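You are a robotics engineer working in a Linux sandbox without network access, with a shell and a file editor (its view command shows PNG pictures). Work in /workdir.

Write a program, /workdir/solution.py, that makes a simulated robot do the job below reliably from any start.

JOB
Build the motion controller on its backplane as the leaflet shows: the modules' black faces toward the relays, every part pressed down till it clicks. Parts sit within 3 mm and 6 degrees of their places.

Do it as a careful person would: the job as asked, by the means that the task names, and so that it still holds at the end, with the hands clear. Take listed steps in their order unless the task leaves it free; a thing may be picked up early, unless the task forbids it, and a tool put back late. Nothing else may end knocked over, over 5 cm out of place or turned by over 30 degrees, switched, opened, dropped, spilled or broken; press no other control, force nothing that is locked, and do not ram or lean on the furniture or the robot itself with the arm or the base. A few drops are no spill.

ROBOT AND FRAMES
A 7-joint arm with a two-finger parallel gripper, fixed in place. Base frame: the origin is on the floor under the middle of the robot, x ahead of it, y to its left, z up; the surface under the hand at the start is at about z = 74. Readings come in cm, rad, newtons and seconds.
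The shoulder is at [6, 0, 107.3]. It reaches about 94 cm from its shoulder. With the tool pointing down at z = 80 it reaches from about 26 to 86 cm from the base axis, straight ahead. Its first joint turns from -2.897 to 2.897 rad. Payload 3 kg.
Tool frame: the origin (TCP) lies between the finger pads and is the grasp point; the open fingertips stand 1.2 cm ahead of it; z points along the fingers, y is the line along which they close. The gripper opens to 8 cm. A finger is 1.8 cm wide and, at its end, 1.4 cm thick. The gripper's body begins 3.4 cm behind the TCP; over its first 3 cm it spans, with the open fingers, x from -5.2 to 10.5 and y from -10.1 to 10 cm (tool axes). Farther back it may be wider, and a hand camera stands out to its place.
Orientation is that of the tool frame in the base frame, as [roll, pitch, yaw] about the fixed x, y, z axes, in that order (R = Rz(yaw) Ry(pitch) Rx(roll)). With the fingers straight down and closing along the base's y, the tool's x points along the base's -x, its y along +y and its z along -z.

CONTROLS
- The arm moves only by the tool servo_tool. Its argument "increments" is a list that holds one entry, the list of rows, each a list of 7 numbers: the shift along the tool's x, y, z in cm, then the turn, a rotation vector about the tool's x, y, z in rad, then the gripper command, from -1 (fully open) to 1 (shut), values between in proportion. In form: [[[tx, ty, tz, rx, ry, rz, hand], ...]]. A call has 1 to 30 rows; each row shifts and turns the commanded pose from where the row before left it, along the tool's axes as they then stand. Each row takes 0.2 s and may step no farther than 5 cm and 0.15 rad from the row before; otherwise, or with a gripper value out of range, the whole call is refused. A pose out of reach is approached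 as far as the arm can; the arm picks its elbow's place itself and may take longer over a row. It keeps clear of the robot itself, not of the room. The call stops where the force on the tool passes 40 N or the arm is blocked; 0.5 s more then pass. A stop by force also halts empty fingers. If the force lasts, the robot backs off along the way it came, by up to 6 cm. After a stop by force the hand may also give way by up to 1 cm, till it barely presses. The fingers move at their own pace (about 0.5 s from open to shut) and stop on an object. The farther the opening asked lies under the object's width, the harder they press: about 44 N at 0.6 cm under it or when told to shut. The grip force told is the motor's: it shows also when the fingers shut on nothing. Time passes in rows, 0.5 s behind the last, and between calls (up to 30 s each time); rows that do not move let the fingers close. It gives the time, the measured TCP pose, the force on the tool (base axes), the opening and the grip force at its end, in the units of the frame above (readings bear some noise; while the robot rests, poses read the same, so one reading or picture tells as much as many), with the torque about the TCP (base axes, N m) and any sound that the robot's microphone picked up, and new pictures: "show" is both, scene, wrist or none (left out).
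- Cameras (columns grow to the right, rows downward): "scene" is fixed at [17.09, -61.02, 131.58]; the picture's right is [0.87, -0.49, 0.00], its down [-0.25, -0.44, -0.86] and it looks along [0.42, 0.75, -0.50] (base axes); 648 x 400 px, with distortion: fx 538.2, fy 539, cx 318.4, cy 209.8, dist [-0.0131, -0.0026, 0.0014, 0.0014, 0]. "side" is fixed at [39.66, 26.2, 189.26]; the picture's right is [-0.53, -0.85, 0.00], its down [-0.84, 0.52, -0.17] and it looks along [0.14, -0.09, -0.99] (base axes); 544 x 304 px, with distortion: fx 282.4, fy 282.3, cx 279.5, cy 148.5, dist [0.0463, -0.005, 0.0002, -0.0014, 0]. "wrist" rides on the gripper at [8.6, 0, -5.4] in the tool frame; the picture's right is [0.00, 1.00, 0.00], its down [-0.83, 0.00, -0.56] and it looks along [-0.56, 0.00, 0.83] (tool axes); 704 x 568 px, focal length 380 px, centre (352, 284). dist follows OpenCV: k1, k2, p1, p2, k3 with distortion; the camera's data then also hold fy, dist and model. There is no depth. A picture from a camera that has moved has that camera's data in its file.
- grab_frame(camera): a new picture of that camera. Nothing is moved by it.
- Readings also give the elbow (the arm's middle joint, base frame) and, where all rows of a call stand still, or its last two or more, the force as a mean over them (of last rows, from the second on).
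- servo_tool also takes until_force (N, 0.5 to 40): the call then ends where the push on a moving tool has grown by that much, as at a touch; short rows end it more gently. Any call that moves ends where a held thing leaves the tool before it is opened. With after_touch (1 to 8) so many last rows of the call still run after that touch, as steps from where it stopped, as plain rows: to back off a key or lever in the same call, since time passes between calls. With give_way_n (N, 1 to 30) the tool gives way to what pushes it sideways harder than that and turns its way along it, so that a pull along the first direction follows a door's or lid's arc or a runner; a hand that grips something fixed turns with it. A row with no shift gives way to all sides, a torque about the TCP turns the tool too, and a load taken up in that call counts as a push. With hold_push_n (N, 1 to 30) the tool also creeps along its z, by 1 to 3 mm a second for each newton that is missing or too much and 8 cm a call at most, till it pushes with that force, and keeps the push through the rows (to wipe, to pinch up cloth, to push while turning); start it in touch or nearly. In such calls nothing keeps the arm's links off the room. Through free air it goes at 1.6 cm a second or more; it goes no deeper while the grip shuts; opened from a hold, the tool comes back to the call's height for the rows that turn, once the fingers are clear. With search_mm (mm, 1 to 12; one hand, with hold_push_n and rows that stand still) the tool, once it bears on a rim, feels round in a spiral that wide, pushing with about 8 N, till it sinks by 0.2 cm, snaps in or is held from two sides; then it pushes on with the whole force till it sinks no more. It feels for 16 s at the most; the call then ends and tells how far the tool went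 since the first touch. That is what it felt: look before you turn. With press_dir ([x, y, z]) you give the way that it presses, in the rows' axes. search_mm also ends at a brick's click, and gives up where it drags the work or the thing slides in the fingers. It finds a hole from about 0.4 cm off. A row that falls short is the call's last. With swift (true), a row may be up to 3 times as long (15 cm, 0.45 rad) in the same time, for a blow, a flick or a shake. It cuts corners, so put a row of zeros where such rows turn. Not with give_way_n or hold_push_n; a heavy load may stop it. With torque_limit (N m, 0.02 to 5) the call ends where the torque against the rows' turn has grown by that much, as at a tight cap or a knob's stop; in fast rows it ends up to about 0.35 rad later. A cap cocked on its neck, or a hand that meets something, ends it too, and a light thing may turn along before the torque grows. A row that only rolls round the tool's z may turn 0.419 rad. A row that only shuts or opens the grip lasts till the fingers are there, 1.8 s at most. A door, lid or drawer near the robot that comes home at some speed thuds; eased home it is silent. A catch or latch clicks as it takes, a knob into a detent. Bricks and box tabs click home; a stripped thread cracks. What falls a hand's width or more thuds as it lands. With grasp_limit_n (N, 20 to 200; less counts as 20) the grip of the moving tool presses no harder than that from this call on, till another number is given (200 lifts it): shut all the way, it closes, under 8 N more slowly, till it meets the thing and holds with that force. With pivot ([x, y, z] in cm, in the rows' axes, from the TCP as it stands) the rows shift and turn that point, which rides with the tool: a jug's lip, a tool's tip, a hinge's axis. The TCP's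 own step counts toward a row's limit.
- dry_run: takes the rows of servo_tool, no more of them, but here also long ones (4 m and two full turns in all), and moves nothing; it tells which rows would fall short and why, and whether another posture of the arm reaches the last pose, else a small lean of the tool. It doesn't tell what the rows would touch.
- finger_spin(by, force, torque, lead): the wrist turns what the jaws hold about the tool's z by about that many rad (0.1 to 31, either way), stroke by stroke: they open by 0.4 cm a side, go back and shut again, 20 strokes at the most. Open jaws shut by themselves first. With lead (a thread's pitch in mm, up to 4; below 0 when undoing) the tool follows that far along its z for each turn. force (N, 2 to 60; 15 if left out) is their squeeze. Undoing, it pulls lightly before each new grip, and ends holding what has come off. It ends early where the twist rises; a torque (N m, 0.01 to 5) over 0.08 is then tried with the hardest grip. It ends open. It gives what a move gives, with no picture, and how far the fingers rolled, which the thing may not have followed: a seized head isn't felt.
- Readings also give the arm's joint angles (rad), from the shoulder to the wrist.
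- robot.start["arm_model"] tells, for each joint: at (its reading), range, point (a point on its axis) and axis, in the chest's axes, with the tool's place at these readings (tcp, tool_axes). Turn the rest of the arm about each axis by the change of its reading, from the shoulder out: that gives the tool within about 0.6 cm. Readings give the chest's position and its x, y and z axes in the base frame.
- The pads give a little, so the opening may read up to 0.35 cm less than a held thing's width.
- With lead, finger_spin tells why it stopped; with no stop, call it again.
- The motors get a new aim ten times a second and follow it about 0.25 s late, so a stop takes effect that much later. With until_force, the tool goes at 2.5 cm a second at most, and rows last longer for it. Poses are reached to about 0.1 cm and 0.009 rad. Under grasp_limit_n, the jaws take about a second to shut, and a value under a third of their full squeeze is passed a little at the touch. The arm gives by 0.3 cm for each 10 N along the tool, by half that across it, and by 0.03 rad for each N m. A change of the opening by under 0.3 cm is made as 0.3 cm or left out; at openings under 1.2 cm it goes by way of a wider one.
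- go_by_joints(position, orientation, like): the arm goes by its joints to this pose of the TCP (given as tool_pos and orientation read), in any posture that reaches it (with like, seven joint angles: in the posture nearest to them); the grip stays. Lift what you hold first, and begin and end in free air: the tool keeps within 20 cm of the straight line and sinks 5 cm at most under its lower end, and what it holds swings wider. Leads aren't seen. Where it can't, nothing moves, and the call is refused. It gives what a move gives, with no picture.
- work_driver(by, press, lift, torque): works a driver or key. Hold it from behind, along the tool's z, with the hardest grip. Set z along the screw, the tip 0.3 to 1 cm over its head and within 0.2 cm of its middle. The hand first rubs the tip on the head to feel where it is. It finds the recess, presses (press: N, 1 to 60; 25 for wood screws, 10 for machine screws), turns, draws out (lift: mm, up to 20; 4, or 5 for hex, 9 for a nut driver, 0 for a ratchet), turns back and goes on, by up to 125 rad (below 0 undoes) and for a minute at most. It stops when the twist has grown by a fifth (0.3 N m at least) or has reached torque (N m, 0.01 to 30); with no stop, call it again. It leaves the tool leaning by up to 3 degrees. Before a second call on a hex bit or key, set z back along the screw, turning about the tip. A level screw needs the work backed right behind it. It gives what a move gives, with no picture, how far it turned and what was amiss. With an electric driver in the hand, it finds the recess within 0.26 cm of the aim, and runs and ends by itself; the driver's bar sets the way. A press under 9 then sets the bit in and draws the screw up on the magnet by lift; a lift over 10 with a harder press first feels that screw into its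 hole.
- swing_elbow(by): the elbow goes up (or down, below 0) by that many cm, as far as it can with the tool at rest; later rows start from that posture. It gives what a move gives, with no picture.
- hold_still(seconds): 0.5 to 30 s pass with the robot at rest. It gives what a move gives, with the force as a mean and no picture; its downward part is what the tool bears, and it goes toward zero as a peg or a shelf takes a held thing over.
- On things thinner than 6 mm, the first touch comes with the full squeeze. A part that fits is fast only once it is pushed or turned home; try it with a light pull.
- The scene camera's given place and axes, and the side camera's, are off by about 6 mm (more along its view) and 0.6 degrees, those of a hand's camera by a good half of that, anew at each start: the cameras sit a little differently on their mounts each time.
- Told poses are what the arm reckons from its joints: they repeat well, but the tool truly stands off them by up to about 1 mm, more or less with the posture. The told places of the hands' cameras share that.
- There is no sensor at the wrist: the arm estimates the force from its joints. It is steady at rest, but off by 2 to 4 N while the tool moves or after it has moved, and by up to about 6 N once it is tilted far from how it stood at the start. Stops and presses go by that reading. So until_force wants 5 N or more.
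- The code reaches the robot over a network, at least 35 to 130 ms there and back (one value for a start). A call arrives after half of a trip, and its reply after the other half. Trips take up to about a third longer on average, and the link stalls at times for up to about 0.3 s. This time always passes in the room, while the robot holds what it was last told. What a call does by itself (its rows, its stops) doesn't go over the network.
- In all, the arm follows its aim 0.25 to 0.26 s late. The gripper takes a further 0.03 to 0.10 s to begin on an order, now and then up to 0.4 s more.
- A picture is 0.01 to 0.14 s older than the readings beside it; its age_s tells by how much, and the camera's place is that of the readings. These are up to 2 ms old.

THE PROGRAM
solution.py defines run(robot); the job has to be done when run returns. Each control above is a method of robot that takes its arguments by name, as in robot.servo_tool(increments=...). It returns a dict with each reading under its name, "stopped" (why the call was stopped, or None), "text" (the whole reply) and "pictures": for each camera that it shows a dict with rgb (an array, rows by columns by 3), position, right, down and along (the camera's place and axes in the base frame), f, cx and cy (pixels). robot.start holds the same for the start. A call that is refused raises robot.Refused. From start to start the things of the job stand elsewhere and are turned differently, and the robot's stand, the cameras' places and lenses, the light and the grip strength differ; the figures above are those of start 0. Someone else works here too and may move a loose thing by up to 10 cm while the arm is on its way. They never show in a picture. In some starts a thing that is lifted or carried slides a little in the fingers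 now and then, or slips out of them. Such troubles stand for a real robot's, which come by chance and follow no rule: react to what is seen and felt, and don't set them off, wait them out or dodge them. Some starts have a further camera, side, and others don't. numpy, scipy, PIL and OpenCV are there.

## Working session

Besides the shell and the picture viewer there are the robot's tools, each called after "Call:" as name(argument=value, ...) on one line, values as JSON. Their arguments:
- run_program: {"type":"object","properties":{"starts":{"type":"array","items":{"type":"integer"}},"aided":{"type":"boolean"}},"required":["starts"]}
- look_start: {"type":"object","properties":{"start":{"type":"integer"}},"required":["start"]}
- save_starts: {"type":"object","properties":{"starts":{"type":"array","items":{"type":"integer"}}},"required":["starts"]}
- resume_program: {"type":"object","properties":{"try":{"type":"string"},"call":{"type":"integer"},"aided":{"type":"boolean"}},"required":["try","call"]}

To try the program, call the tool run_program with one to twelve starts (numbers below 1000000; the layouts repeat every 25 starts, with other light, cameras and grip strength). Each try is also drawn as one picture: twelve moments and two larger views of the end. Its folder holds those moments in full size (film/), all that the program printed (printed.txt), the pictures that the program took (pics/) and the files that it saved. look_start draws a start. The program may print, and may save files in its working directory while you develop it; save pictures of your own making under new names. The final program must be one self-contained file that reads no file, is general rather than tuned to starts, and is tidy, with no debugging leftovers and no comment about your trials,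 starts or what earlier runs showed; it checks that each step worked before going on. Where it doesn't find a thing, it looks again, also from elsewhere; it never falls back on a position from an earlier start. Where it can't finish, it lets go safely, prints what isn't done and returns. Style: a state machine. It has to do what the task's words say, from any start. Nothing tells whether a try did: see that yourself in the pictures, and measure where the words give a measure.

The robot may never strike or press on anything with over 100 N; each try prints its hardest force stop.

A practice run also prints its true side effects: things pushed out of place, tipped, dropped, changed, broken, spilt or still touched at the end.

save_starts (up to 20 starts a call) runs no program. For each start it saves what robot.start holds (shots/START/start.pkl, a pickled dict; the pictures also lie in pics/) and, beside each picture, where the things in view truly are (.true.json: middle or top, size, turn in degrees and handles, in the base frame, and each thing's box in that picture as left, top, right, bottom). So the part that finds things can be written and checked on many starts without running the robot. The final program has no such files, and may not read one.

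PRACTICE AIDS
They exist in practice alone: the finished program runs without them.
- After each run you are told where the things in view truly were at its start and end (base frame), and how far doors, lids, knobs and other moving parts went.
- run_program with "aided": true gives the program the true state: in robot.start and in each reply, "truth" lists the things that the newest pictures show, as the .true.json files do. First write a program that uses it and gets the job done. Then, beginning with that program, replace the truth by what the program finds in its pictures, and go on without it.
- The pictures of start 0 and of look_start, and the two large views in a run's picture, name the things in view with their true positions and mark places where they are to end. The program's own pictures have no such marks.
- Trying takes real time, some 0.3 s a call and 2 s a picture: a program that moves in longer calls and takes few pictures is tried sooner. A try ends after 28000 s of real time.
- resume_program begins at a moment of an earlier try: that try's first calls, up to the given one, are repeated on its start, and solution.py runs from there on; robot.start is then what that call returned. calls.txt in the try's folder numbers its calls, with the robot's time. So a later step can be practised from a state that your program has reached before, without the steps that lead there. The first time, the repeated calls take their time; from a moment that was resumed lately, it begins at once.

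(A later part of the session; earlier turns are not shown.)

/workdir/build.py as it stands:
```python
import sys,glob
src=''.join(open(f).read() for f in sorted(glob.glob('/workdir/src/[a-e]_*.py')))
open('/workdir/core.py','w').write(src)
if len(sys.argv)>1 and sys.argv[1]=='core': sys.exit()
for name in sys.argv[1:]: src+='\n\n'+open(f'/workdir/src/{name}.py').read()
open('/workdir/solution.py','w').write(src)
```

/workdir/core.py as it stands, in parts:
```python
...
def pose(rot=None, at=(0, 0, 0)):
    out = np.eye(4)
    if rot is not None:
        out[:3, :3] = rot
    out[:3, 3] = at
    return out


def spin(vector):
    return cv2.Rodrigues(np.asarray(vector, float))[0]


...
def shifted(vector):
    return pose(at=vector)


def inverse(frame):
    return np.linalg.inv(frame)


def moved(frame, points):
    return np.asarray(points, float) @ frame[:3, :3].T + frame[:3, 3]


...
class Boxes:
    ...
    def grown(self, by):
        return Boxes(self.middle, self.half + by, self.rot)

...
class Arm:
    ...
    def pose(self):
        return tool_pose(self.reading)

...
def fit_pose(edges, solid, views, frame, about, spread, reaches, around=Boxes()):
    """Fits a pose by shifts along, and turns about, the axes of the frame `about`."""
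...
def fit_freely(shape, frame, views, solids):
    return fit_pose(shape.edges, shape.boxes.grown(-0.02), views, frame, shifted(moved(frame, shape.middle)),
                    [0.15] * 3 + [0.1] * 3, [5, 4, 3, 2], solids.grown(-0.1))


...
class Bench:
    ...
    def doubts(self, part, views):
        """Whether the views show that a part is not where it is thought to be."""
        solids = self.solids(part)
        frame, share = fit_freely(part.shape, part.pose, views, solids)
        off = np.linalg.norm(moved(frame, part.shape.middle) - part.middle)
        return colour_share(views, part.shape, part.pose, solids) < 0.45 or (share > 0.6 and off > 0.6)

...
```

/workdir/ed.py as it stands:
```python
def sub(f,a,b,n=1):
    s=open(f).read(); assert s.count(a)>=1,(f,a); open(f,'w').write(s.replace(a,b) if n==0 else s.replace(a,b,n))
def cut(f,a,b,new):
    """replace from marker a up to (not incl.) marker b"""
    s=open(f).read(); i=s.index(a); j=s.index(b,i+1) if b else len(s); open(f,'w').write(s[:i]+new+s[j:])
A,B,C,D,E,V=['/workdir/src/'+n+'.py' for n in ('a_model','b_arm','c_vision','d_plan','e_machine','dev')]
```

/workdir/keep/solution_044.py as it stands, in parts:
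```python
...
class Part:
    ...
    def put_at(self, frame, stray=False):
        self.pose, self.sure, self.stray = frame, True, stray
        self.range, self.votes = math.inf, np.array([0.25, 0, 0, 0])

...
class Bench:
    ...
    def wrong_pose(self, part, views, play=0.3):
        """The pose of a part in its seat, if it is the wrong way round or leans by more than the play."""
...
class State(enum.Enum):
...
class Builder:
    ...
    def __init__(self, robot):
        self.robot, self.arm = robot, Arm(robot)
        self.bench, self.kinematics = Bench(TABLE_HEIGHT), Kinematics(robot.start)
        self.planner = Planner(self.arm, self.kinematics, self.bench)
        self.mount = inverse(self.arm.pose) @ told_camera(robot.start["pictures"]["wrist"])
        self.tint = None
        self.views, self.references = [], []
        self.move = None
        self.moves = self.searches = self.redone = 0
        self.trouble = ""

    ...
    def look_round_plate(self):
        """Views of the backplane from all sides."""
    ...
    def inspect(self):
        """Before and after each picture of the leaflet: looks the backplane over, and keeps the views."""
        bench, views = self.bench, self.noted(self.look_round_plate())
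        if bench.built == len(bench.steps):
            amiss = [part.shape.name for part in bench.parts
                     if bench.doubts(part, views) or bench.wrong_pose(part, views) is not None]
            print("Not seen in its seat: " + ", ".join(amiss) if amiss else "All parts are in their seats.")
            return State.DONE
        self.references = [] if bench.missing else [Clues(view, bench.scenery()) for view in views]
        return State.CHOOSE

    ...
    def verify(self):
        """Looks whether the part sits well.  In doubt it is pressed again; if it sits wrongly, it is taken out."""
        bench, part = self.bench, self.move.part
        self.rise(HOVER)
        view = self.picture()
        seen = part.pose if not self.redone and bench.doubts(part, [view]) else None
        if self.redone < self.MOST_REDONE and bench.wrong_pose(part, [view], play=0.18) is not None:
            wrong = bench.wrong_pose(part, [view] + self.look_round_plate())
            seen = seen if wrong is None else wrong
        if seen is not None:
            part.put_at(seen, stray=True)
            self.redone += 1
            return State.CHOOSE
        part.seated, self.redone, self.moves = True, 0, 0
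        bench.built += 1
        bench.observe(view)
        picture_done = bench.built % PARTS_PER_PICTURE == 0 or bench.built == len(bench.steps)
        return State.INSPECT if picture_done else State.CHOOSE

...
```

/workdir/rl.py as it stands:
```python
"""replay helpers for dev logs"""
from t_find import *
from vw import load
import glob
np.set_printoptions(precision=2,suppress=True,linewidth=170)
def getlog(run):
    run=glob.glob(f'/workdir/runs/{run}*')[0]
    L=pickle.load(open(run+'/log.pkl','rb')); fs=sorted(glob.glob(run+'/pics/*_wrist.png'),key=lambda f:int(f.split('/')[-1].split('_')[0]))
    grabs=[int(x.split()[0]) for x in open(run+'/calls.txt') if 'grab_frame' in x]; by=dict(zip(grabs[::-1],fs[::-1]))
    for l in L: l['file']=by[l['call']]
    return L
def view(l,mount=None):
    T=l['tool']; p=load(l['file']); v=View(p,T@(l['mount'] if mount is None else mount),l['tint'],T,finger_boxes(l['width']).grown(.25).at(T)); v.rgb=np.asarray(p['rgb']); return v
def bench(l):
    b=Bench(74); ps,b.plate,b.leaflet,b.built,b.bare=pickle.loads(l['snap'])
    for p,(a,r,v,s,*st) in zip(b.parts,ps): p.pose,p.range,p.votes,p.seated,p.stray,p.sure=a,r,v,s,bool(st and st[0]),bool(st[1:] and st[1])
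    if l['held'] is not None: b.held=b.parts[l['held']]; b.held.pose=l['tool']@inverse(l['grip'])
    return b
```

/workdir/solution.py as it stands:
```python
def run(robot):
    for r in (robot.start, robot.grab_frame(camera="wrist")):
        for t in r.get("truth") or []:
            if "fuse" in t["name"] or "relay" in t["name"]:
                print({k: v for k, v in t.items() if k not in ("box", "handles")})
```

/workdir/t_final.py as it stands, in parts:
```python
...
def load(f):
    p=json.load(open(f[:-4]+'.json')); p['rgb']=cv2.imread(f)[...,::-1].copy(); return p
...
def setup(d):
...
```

Call:
resume_program(try="044_start189", call=1052, aided=true)

```text
start 189: the program ran to its end; ended at 2154 s after 1 calls; force stops 0; side effects: none; picture: runs/045_start189/film.png
truly, at the start (base frame, cm): supply module middle [71.9, 40.9, 75.9], turned -62.0 degrees; processor module middle [68.4, 28.0, 76.2], turned -105.0 degrees; input module middle [59.1, 23.7, 75.2], turned -109.0 degrees; output module middle [34.3, -6.5, 75.2], turned 73.0 degrees; safety module middle [67.3, -20.6, 75.2], turned 149.0 degrees; axis module middle [54.8, -22.4, 75.5], turned 67.0 degrees; terminal block middle [71.6, 8.8, 74.7], turned 146.0 degrees; memory block middle [71.2, 0.0, 74.7], turned -97.0 degrees; terminal block middle [54.0, 48.1, 74.7], turned 169.0 degrees; terminal block middle [66.0, -32.6, 74.7], turned -65.0 degrees; terminal block middle [45.2, -21.6, 74.7], turned 29.0 degrees; terminal block middle [72.1, -13.0, 74.7], turned 15.0 degrees; plug-in relay middle [39.6, 12.4, 75.1], turned 73.0 degrees; plug-in relay middle [41.4, 20.7, 75.1], turned 40.0 degrees; plug-in relay middle [39.7, 2.9, 75.1], turned -164.0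 degrees; fuse carrier middle [75.5, -38.6, 74.7], turned 138.0 degrees
truly, at the end (base frame, cm): supply module middle [58.7, 11.8, 78.2], turned -90.0 degrees; processor module middle [58.7, 6.7, 78.2], turned -90.0 degrees; input module middle [58.7, 2.3, 78.2], turned -90.0 degrees; output module middle [58.7, -1.1, 78.2], turned -90.0 degrees; safety module middle [58.7, -4.5, 78.2], turned -90.0 degrees; axis module middle [58.7, -8.2, 78.2], turned -90.0 degrees; terminal block middle [58.7, 11.8, 82.0], turned 90.0 degrees; memory block middle [58.7, 6.7, 82.0], turned -90.0 degrees; terminal block middle [58.7, 2.3, 82.0], turned -90.0 degrees; terminal block middle [58.7, -1.1, 82.0], turned 90.0 degrees; terminal block middle [58.7, -4.5, 82.0], turned -90.0 degrees; terminal block middle [58.7, -8.2, 82.0], turned 90.0 degrees; plug-in relay middle [50.7, 7.4, 77.0], turned -89.0 degrees; plug-in relay middle [50.7, 12.0, 77.0], turned 90.0 degrees; plug-in relay middle [50.7, 2.8, 77.0], turned -90.0 degrees; fuse carrier middle [50.7, -7.7, 76.4], turned -90.0 degrees
{'name': 'plug-in relay', 'centre': [50.7, 7.4, 77.0], 'size': [2.2, 2.8, 4.1], 'yaw': -89.0, 'tilt': 0, 'foot_top_z': [74.9, 79.0]}
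{'name': 'plug-in relay', 'centre': [50.7, 12.0, 77.0], 'size': [2.2, 2.8, 4.1], 'yaw': 90.0, 'tilt': 0, 'foot_top_z': [74.9, 79.0]}
{'name': 'plug-in relay', 'centre': [50.7, 2.8, 77.0], 'size': [2.2, 2.8, 4.1], 'yaw': -90.0, 'tilt': 0, 'foot_top_z': [74.9, 79.0]}
{'name': 'fuse carrier', 'centre': [50.7, -7.7, 76.4], 'size': [1.4, 2.6, 3.1], 'yaw': -90.0, 'tilt': 4, 'foot_top_z': [74.8, 78.0]}
{'name': 'plug-in relay', 'centre': [50.7, 7.4, 77.0], 'size': [2.2, 2.8, 4.1], 'yaw': -89.0, 'tilt': 0, 'foot_top_z': [74.9, 79.0]}
{'name': 'plug-in relay', 'centre': [50.7, 12.0, 77.0], 'size': [2.2, 2.8, 4.1], 'yaw': 90.0, 'tilt': 0, 'foot_top_z': [74.9, 79.0]}
{'name': 'plug-in relay', 'centre': [50.7, 2.8, 77.0], 'size': [2.2, 2.8, 4.1], 'yaw': -90.0, 'tilt': 0, 'foot_top_z': [74.9, 79.0]}
{'name': 'fuse carrier', 'centre': [50.7, -7.7, 76.4], 'size': [1.4, 2.6, 3.1], 'yaw': -90.0, 'tilt': 4, 'foot_top_z': [74.8, 78.0]}
```

```bash
cd /workdir && cp keep/solution_044.py solution.py && python3 - <<'E'
for n in (189,194,199,196,188,190):
    L=[l.split() for l in open(f'/workdir/runs/044_start{n}/calls.txt') if l[0].isdigit()]
    t=[float(l[1]) for l in L]
    s=''.join((' %.1f'%(t[i]-t[i-1]) if L[i][3]=='servo_tool' else ' |'+L[i][3][0]) for i in range(len(L)-110,len(L)))
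    print(n,s,'\n')
E
grep -h "TILT" runs/031*/dev.txt | awk '{print $2,$3}' | sort | uniq -c
```

```text
189  4.2 |g 4.2 |g 6.5 |g 0.8 2.8 0.7 0.8 0.9 3.4 2.8 0.9 1.1 2.9 |s |g 0.9 2.6 0.7 1.5 4.5 2.5 1.0 1.0 3.7 |g 0.8 2.8 0.7 0.8 1.1 1.4 0.9 1.0 6.2 |g 4.1 |g 4.3 |g 4.2 |g 4.3 |s |g 0.9 2.5 0.8 0.7 1.0 6.3 0.8 1.3 0.8 0.7 1.9 3.4 0.7 1.8 1.4 |g 6.3 |g 0.9 2.5 0.8 0.8 0.9 4.6 2.6 1.0 0.9 2.9 |g 0.8 2.8 0.7 0.8 0.9 4.4 2.4 1.0 1.1 3.7 |g 1.0 2.7 0.8 0.9 4.4 1.5 0.8 0.7 2.3 2.9 0.8 1.3 1.4 |g 2.9 |g 3.7 |g 6.4 2.4 |g 6.5 |g 

194  2.7 |g 7.3 |s |g 4.2 |g 4.2 |g 8.2 1.6 |g 4.2 |g 4.2 |g 5.7 |g 0.9 2.8 0.9 0.8 1.0 2.3 2.6 1.0 0.9 6.0 |g 0.9 2.7 0.8 0.8 0.9 6.4 3.4 2.7 1.0 1.0 3.8 |g 0.9 2.6 0.8 0.7 1.0 3.9 1.5 0.9 0.8 2.3 3.1 0.7 1.4 1.4 |g 2.9 |g 3.7 |g 6.5 |g 2.6 |g 3.7 |g 0.9 2.8 0.8 0.7 1.5 2.8 2.3 1.0 1.1 2.6 |g 0.9 2.8 0.9 0.9 4.6 2.7 0.9 1.0 3.8 |g 0.9 2.5 0.8 0.8 0.9 2.6 1.6 0.7 0.8 2.1 2.6 3.1 0.9 1.4 |g 3.0 |g 3.6 |g 6.5 |g 2.7 |g 

199  |s |g 4.3 |g 4.3 |g 8.5 1.6 |g 4.3 |g 4.3 |g 6.2 |g 0.9 2.8 0.8 0.8 1.0 3.3 2.6 1.1 1.0 2.6 |g 1.0 2.6 0.9 0.8 1.0 4.6 2.9 1.0 1.0 3.8 |g 1.0 2.6 0.8 0.8 1.0 6.5 2.5 1.6 0.8 0.8 1.9 3.5 0.8 1.2 1.4 |g 4.8 |g 1.0 2.8 1.5 2.2 2.7 1.0 1.0 6.0 |g 1.0 2.6 0.8 0.8 1.5 6.4 2.9 2.7 1.0 1.1 3.8 |g 0.9 2.6 0.8 0.8 1.1 4.0 1.6 0.8 0.8 2.1 3.4 0.8 1.5 1.5 |g 2.9 |g 3.7 |g 6.5 2.2 |g 6.6 |g 4.1 |g 3.8 |g 6.6 2.2 |s |g 6.5 |g 

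196  0.8 0.8 0.9 4.6 2.9 1.0 1.0 3.8 |g 0.9 2.6 0.7 0.8 1.5 4.6 1.6 0.7 0.8 1.7 3.4 1.3 1.4 |g 2.8 |g 2.9 |g 6.5 1.6 |g 6.5 |g 6.8 |s |g 4.3 |g 4.3 |g 8.3 2.3 |g 4.3 |g 4.5 |g 8.5 2.8 1.0 |g 0.9 2.6 0.7 0.8 1.0 6.0 2.7 1.0 1.0 3.8 |g 0.9 2.8 1.0 4.6 1.6 0.7 0.8 2.1 3.3 0.8 1.2 1.4 |g 4.6 |g 0.9 2.8 1.0 6.4 3.0 2.6 1.0 1.0 3.8 |g 0.9 2.7 0.8 0.8 0.9 3.6 1.6 0.8 0.8 2.2 2.9 0.8 1.4 1.4 |g 3.2 |g 2.9 |g 6.6 1.5 |g 6.5 |g 

188  1.4 |g 2.9 |g 3.0 |g 6.6 1.6 |g 6.5 |g 6.7 |g 4.3 |g 4.5 |g 8.3 1.9 |g 2.7 |g 4.9 |g 6.3 |g 1.1 2.6 0.8 1.1 3.0 2.7 1.0 1.2 4.2 |g 1.0 2.7 0.8 0.8 1.0 6.4 2.3 2.7 1.0 1.1 3.9 |g 0.9 2.6 0.8 0.8 1.3 5.8 1.7 0.8 0.8 2.1 3.3 0.8 1.8 1.5 |g 3.4 |g 1.0 2.8 1.2 3.9 2.6 1.0 1.1 6.2 |g 0.9 2.8 0.9 0.8 2.0 6.4 2.8 2.6 1.0 1.1 4.0 |g 0.9 2.6 0.8 0.9 1.0 4.0 1.4 0.9 0.8 2.5 2.8 0.9 1.8 1.4 |g 3.0 |g 2.9 |g 6.5 1.6 |g 6.6 |g 

190  2.6 1.0 1.0 3.8 |g 0.9 2.5 0.8 0.8 1.4 5.0 1.6 0.7 1.0 1.8 2.8 0.7 1.4 1.4 |g 2.7 |g 3.6 |g 3.2 |g 6.5 1.3 |g 7.2 1.0 |s |g 4.3 |g 4.3 |g 8.1 1.3 |g 4.2 |g 4.2 |g 8.3 1.8 |g 1.1 2.8 0.7 0.8 1.0 6.5 2.6 2.7 1.0 1.0 3.8 |g 1.0 2.6 0.7 0.8 1.0 3.7 1.6 0.7 0.8 2.0 3.3 0.8 1.4 1.3 |g 6.9 3.9 |g 0.9 2.7 0.8 1.0 6.4 3.9 2.7 1.0 1.0 4.0 |g 0.9 2.7 0.8 0.8 0.9 2.6 1.6 1.6 3.6 0.7 1.2 1.4 |g 3.0 |g 3.6 |g 3.3 |g 6.5 1.3 |g 
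grep: runs/031*/dev.txt: No such file or directory
```

```bash
cd /workdir && export OMP_NUM_THREADS=1 OPENBLAS_NUM_THREADS=1 && cat > /tmp/f4.py <<'E'
from t_final import *
b,views,share=setup('/workdir/runs/044_start196'); part=b.parts[4]; rng=np.random.default_rng(0)
P0=part.pose.copy()
for k in range(8):
    part.pose=shifted(rng.normal(0,.025,3)*(k>0))@P0
    shape,solids,foot=part.shape,b.solids(part),part.pose@shifted(Z*part.shape.plug)
    upright=inverse(foot)@part.pose
    fits=[fit_pose(shape.edges,shape.boxes.grown(-0.02),views,foot@pose(spin(a*X+c*Y))@upright,foot,[0.01]*3+[0.1,0.1,0.01],[6,4,3,2],solids.grown(-0.1)) for a,c in itertools.product((0,.1,-.1),repeat=2)]
    f,e=fit_freely(shape,part.pose,views,solids)
    print(' '.join('%.2f/%.2f'%(s,np.linalg.norm(moved(f,shape.corners)-moved(part.pose,shape.corners),axis=2).max()) for f,s in fits), b.doubts(part,views))
E
./py /tmp/f4.py
```

```text
0.85/0.09 0.74/0.58 0.71/0.54 0.76/0.51 0.69/0.91 0.76/0.95 0.65/0.63 0.59/0.97 0.61/0.83 False
0.83/0.08 0.71/0.58 0.75/0.55 0.77/0.51 0.69/0.91 0.76/0.97 0.64/0.62 0.62/0.98 0.65/0.84 False
0.79/0.13 0.71/0.50 0.74/0.52 0.74/0.54 0.69/0.81 0.72/0.96 0.61/0.63 0.62/0.99 0.63/0.83 False
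0.84/0.07 0.74/0.59 0.72/0.57 0.75/0.65 0.69/0.91 0.67/0.94 0.64/0.65 0.56/0.93 0.66/0.86 False
0.81/0.08 0.74/0.61 0.72/0.57 0.75/0.63 0.68/0.91 0.72/0.92 0.59/0.57 0.59/0.94 0.70/0.87 False
0.82/0.07 0.72/0.60 0.73/0.56 0.74/0.56 0.68/0.90 0.67/0.95 0.64/0.65 0.56/0.97 0.64/0.85 False
0.82/0.11 0.69/0.44 0.71/0.51 0.72/0.53 0.68/0.90 0.74/0.97 0.62/0.62 0.63/0.95 0.64/0.83 False
0.80/0.10 0.69/0.59 0.77/0.56 0.77/0.54 0.72/0.82 0.70/0.97 0.64/0.60 0.62/0.95 0.64/0.82 False
```

```bash
cd /workdir && cat t_lean4.py t_end.py; ls -d runs/03[0-4]* | tr '\n' ' '; ls runs/034*/ | head -20; du -sh runs; df -h /workdir | tail -1
```

```text
from rl import *
import collections, sys
from multiprocessing import Pool
cv2.setNumThreads(1)
def offs(b,part,views):
    shape,solids=part.shape,b.solids(part)
    f0=right_way_round(shape,part.pose,views,solids,.1); foot=part.pose@shifted(Z*shape.plug); out=[]
    for lean in .1*np.array([0*X,X,-X,Y,-Y,X+Y,X-Y,-X+Y,-X-Y]):
        f,s=fit_pose(shape.edges,shape.boxes.grown(-.02),views,foot@pose(spin(lean))@inverse(foot)@f0,foot,[.01]*3+[.1,.1,.01],[6,4,3,2],solids.grown(-.1))
        out.append((np.linalg.norm(moved(f,shape.corners)-moved(part.pose,shape.corners),axis=2).max(),s))
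    return np.array(out)
def run(d):
    L=getlog(d.split('/')[-1]); out=[]; seen=set()
    for i,l in enumerate(L):
        if l['state']!='VERIFY' or (i and L[i-1]['state']=='VERIFY'): continue
        c=bench(l); p=c.parts[l['focus']]; t=[t for t in l['truth'] or [] if np.linalg.norm(t['centre']-p.middle)<1.2]
        multi=[m for m in L[i+1:] if m['state'] in('INSPECT','VERIFY') and m['focus']==l['focus']][:4]
        out.append((d[5:],i,p.shape.name.split()[-1] if 'mem' not in p.shape.name else 'mem',t[0]['tilt'] if t else -1,offs(c,p,[view(l)]),offs(c,p,[view(m) for m in [l]+multi]) if len(multi)==4 else None))
    return out
if __name__=='__main__':
    with Pool(2) as P: R=sum(P.map(run,sorted(sum((glob.glob('runs/%s*'%r) for r in sys.argv[1:]),[]))),[])
    pickle.dump(R,open('/tmp/lean4.pkl','wb'))
from rl import *
import sys
for d in sorted(glob.glob('runs/%s*'%sys.argv[1])):
    L=getlog(d.split('/')[-1]); b=bench(L[-1]); out=[]
    for k,p in enumerate(b.parts):
        ts=[t for l in L for t in l['truth'] or [] if p.pose is not None and np.linalg.norm(t['centre']-p.middle)<.8 and l['state'] in('VERIFY','INSPECT')]
        if k>=int(sys.argv[2]): out.append((ts[-1]['tilt'],round(float(np.linalg.norm(ts[-1]['centre']-p.middle)),2)) if ts else None)
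    print(d[5:],out)
runs/030_start119 runs/030_start123 runs/030_start139 runs/030_start142 runs/030_start143 runs/030_start149 runs/031_start160 runs/031_start161 runs/031_start162 runs/031_start163 runs/031_start164 runs/031_start165 runs/031_start166 runs/031_start167 runs/031_start168 runs/031_start169 runs/031_start170 runs/031_start171 runs/032_start160 runs/032_start163 runs/032_start169 runs/032_start170 runs/033_start160 runs/033_start163 runs/033_start165 runs/033_start166 runs/033_start169 runs/033_start170 runs/034_start166 runs/034_start170 runs/034_start172 runs/034_start173 runs/034_start174 runs/034_start175 runs/034_start166/:
calls.txt
film
film.png
log.pkl
pics
printed.txt
said.txt
solution.py

runs/034_start170/:
calls.txt
film
film.png
log.pkl
pics
printed.txt
said.txt
solution.py

13G	runs
/dev/vda        252G   15G   67G  18% /
```

```bash
cd /workdir && export OMP_NUM_THREADS=1 OPENBLAS_NUM_THREADS=1 && time ./py t_lean4.py 031 032 033 034 && cat > /tmp/f5.py <<'E'
import pickle,numpy as np
R=pickle.load(open('/tmp/lean4.pkl','rb')); print(len(R))
for r in R:
    run,i,name,t,one,multi=r
    def f(o):
        if o is None: return '   -   '
        k=o[:,1].argmax(); return 'up %.2f best %.2f gain %.2f'%(o[0,0],o[k,0],o[k,1]-o[0,1])
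    big=lambda o: o is not None and o[o[:,1].argmax(),0]>.18
    if t>=3 or big(one) or big(multi): print(run,name,t,'|',f(one),'|',f(multi))
E
./py /tmp/f5.py
```

```text
294
031_start161 carrier 0 | up 0.05 best 0.23 gain 0.05 |    -   
031_start164 relay 0 | up 0.12 best 0.25 gain 0.07 |    -   
031_start165 relay 3 | up 0.14 best 0.16 gain 0.08 |    -   
031_start169 relay 0 | up 0.10 best 0.24 gain 0.04 | up 0.03 best 0.06 gain 0.02
031_start170 carrier -1 | up 0.22 best 0.20 gain 0.04 | up 0.18 best 0.18 gain 0.01
032_start160 relay 5 | up 0.13 best 0.51 gain 0.06 |    -   
032_start160 relay 6 | up 0.19 best 0.50 gain 0.43 |    -   
032_start163 relay 5 | up 0.32 best 0.44 gain 0.14 |    -   
032_start163 relay 6 | up 0.10 best 0.41 gain 0.54 |    -   
032_start163 carrier 5 | up 0.27 best 0.46 gain 0.20 |    -   
032_start169 relay 5 | up 0.24 best 0.37 gain 0.06 |    -   
032_start169 relay 6 | up 0.16 best 0.51 gain 0.46 |    -   
032_start169 relay 7 | up 0.08 best 0.49 gain 0.31 |    -   
032_start170 relay 5 | up 0.19 best 0.18 gain 0.01 |    -   
032_start170 carrier 0 | up 0.01 best 0.21 gain 0.05 |    -   
033_start163 relay 5 | up 0.24 best 0.30 gain 0.02 |    -   
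033_start163 relay 4 | up 0.22 best 0.26 gain 0.03 |    -   
033_start165 carrier 3 | up 0.10 best 0.10 gain 0.02 |    -   
033_start166 relay 7 | up 0.15 best 0.66 gain 0.23 |    -   
033_start166 relay 4 | up 0.09 best 0.38 gain 0.20 |    -   
033_start169 relay 5 | up 0.23 best 0.36 gain 0.03 |    -   
033_start169 relay 6 | up 0.20 best 0.46 gain 0.39 | up 0.16 best 0.40 gain 0.15
033_start170 relay 7 | up 0.17 best 0.79 gain 0.39 |    -   
033_start170 relay 3 | up 0.25 best 0.34 gain 0.06 |    -   
033_start170 carrier 4 | up 0.20 best 0.24 gain 0.03 |    -   
034_start166 relay 6 | up 0.06 best 0.44 gain 0.21 | up 0.14 best 0.37 gain 0.07
034_start166 relay 5 | up 0.05 best 0.39 gain 0.20 | up 0.30 best 0.31 gain 0.01
034_start166 relay 6 | up 0.10 best 0.45 gain 0.24 | up 0.10 best 0.47 gain 0.17
034_start170 relay 5 | up 0.16 best 0.35 gain 0.33 | up 0.32 best 0.32 gain 0.00
034_start170 relay 7 | up 0.14 best 0.54 gain 0.27 | up 0.07 best 0.47 gain 0.22
034_start170 relay 6 | up 0.21 best 0.21 gain 0.00 |    -   
034_start170 carrier -1 | up 0.02 best 0.25 gain 0.05 |    -   
034_start172 relay 3 | up 0.20 best 0.35 gain 0.13 | up 0.28 best 0.28 gain 0.01
034_start172 relay 10 | up 0.17 best 0.75 gain 0.31 | up 0.15 best 0.63 gain 0.17
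034_start172 relay 3 | up 0.20 best 0.23 gain 0.02 |    -   
034_start172 carrier 4 | up 0.21 best 0.27 gain 0.05 |    -   
034_start173 relay 5 | up 0.30 best 0.40 gain 0.22 | up 0.38 best 0.40 gain 0.02
034_start173 relay 5 | up 0.33 best 0.37 gain 0.12 | up 0.35 best 0.36 gain 0.01
034_start174 relay 6 | up 0.16 best 0.44 gain 0.31 | up 0.38 best 0.39 gain 0.00
034_start174 relay 5 | up 0.23 best 0.30 gain 0.01 |    -   
034_start174 relay 5 | up 0.34 best 0.36 gain 0.17 | up 0.37 best 0.36 gain 0.00
034_start175 relay 6 | up 0.16 best 0.51 gain 0.57 | up 0.38 best 0.44 gain 0.04
real	0m50.812s
user	1m33.518s
sys	0m4.419s
```

```bash
cd /workdir && python3 - <<'E'
from ed import *
sub(E,'''            amiss = [part.shape.name for part in bench.parts
                     if bench.doubts(part, views) or bench.wrong_pose(part, views) is not None]
            print("Not seen in its seat: " + ", ".join(amiss) if amiss else "All parts are in their seats.")
''','''            amiss = [part.shape.name for part in bench.parts if part in self.askew or bench.doubts(part, views)]
            print("Not well in its seat: " + ", ".join(amiss) if amiss else "All parts are in their seats.")
''')
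sub(E,'''        if self.redone < self.MOST_REDONE and bench.wrong_pose(part, [view], play=0.18) is not None:
            wrong = bench.wrong_pose(part, [view] + self.look_round_plate())
            seen = seen if wrong is None else wrong
        if seen is not None:
            part.put_at(seen, stray=True)
            self.redone += 1
            return State.CHOOSE
''','''        if bench.wrong_pose(part, [view], play=0.18) is not None:
            wrong = bench.wrong_pose(part, [view] + self.look_round_plate())
            seen = seen if wrong is None else wrong
        if seen is not None and self.redone < self.MOST_REDONE:
            part.put_at(seen, stray=True)
            self.redone += 1
            return State.CHOOSE
        if seen is not None:
            self.askew.append(part)
''')
sub(E,"        self.views, self.references = [], []\n","        self.views, self.references, self.askew = [], [], []\n")
E
python3 build.py && diff keep/solution_044.py solution.py; awk 'length>120' solution.py | wc -l; python3 -c "import ast;ast.parse(open('solution.py').read())"; cp solution.py keep/solution_046.py; rm -rf keep/src_046; mkdir keep/src_046; cp src/[a-e]_*.py keep/src_046/; md5sum solution.py
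```

```text
1907c1907
<         self.views, self.references = [], []
---
>         self.views, self.references, self.askew = [], [], []
2094,2096c2094,2095
<             amiss = [part.shape.name for part in bench.parts
<                      if bench.doubts(part, views) or bench.wrong_pose(part, views) is not None]
<             print("Not seen in its seat: " + ", ".join(amiss) if amiss else "All parts are in their seats.")
---
>             amiss = [part.shape.name for part in bench.parts if part in self.askew or bench.doubts(part, views)]
>             print("Not well in its seat: " + ", ".join(amiss) if amiss else "All parts are in their seats.")
2241c2240
<         if self.redone < self.MOST_REDONE and bench.wrong_pose(part, [view], play=0.18) is not None:
---
>         if bench.wrong_pose(part, [view], play=0.18) is not None:
2244c2243
<         if seen is not None:
---
>         if seen is not None and self.redone < self.MOST_REDONE:
2247a2247,2248
>         if seen is not None:
>             self.askew.append(part)
0
62aa6076a63d72074a4a4a95f5ba715f  solution.py
```

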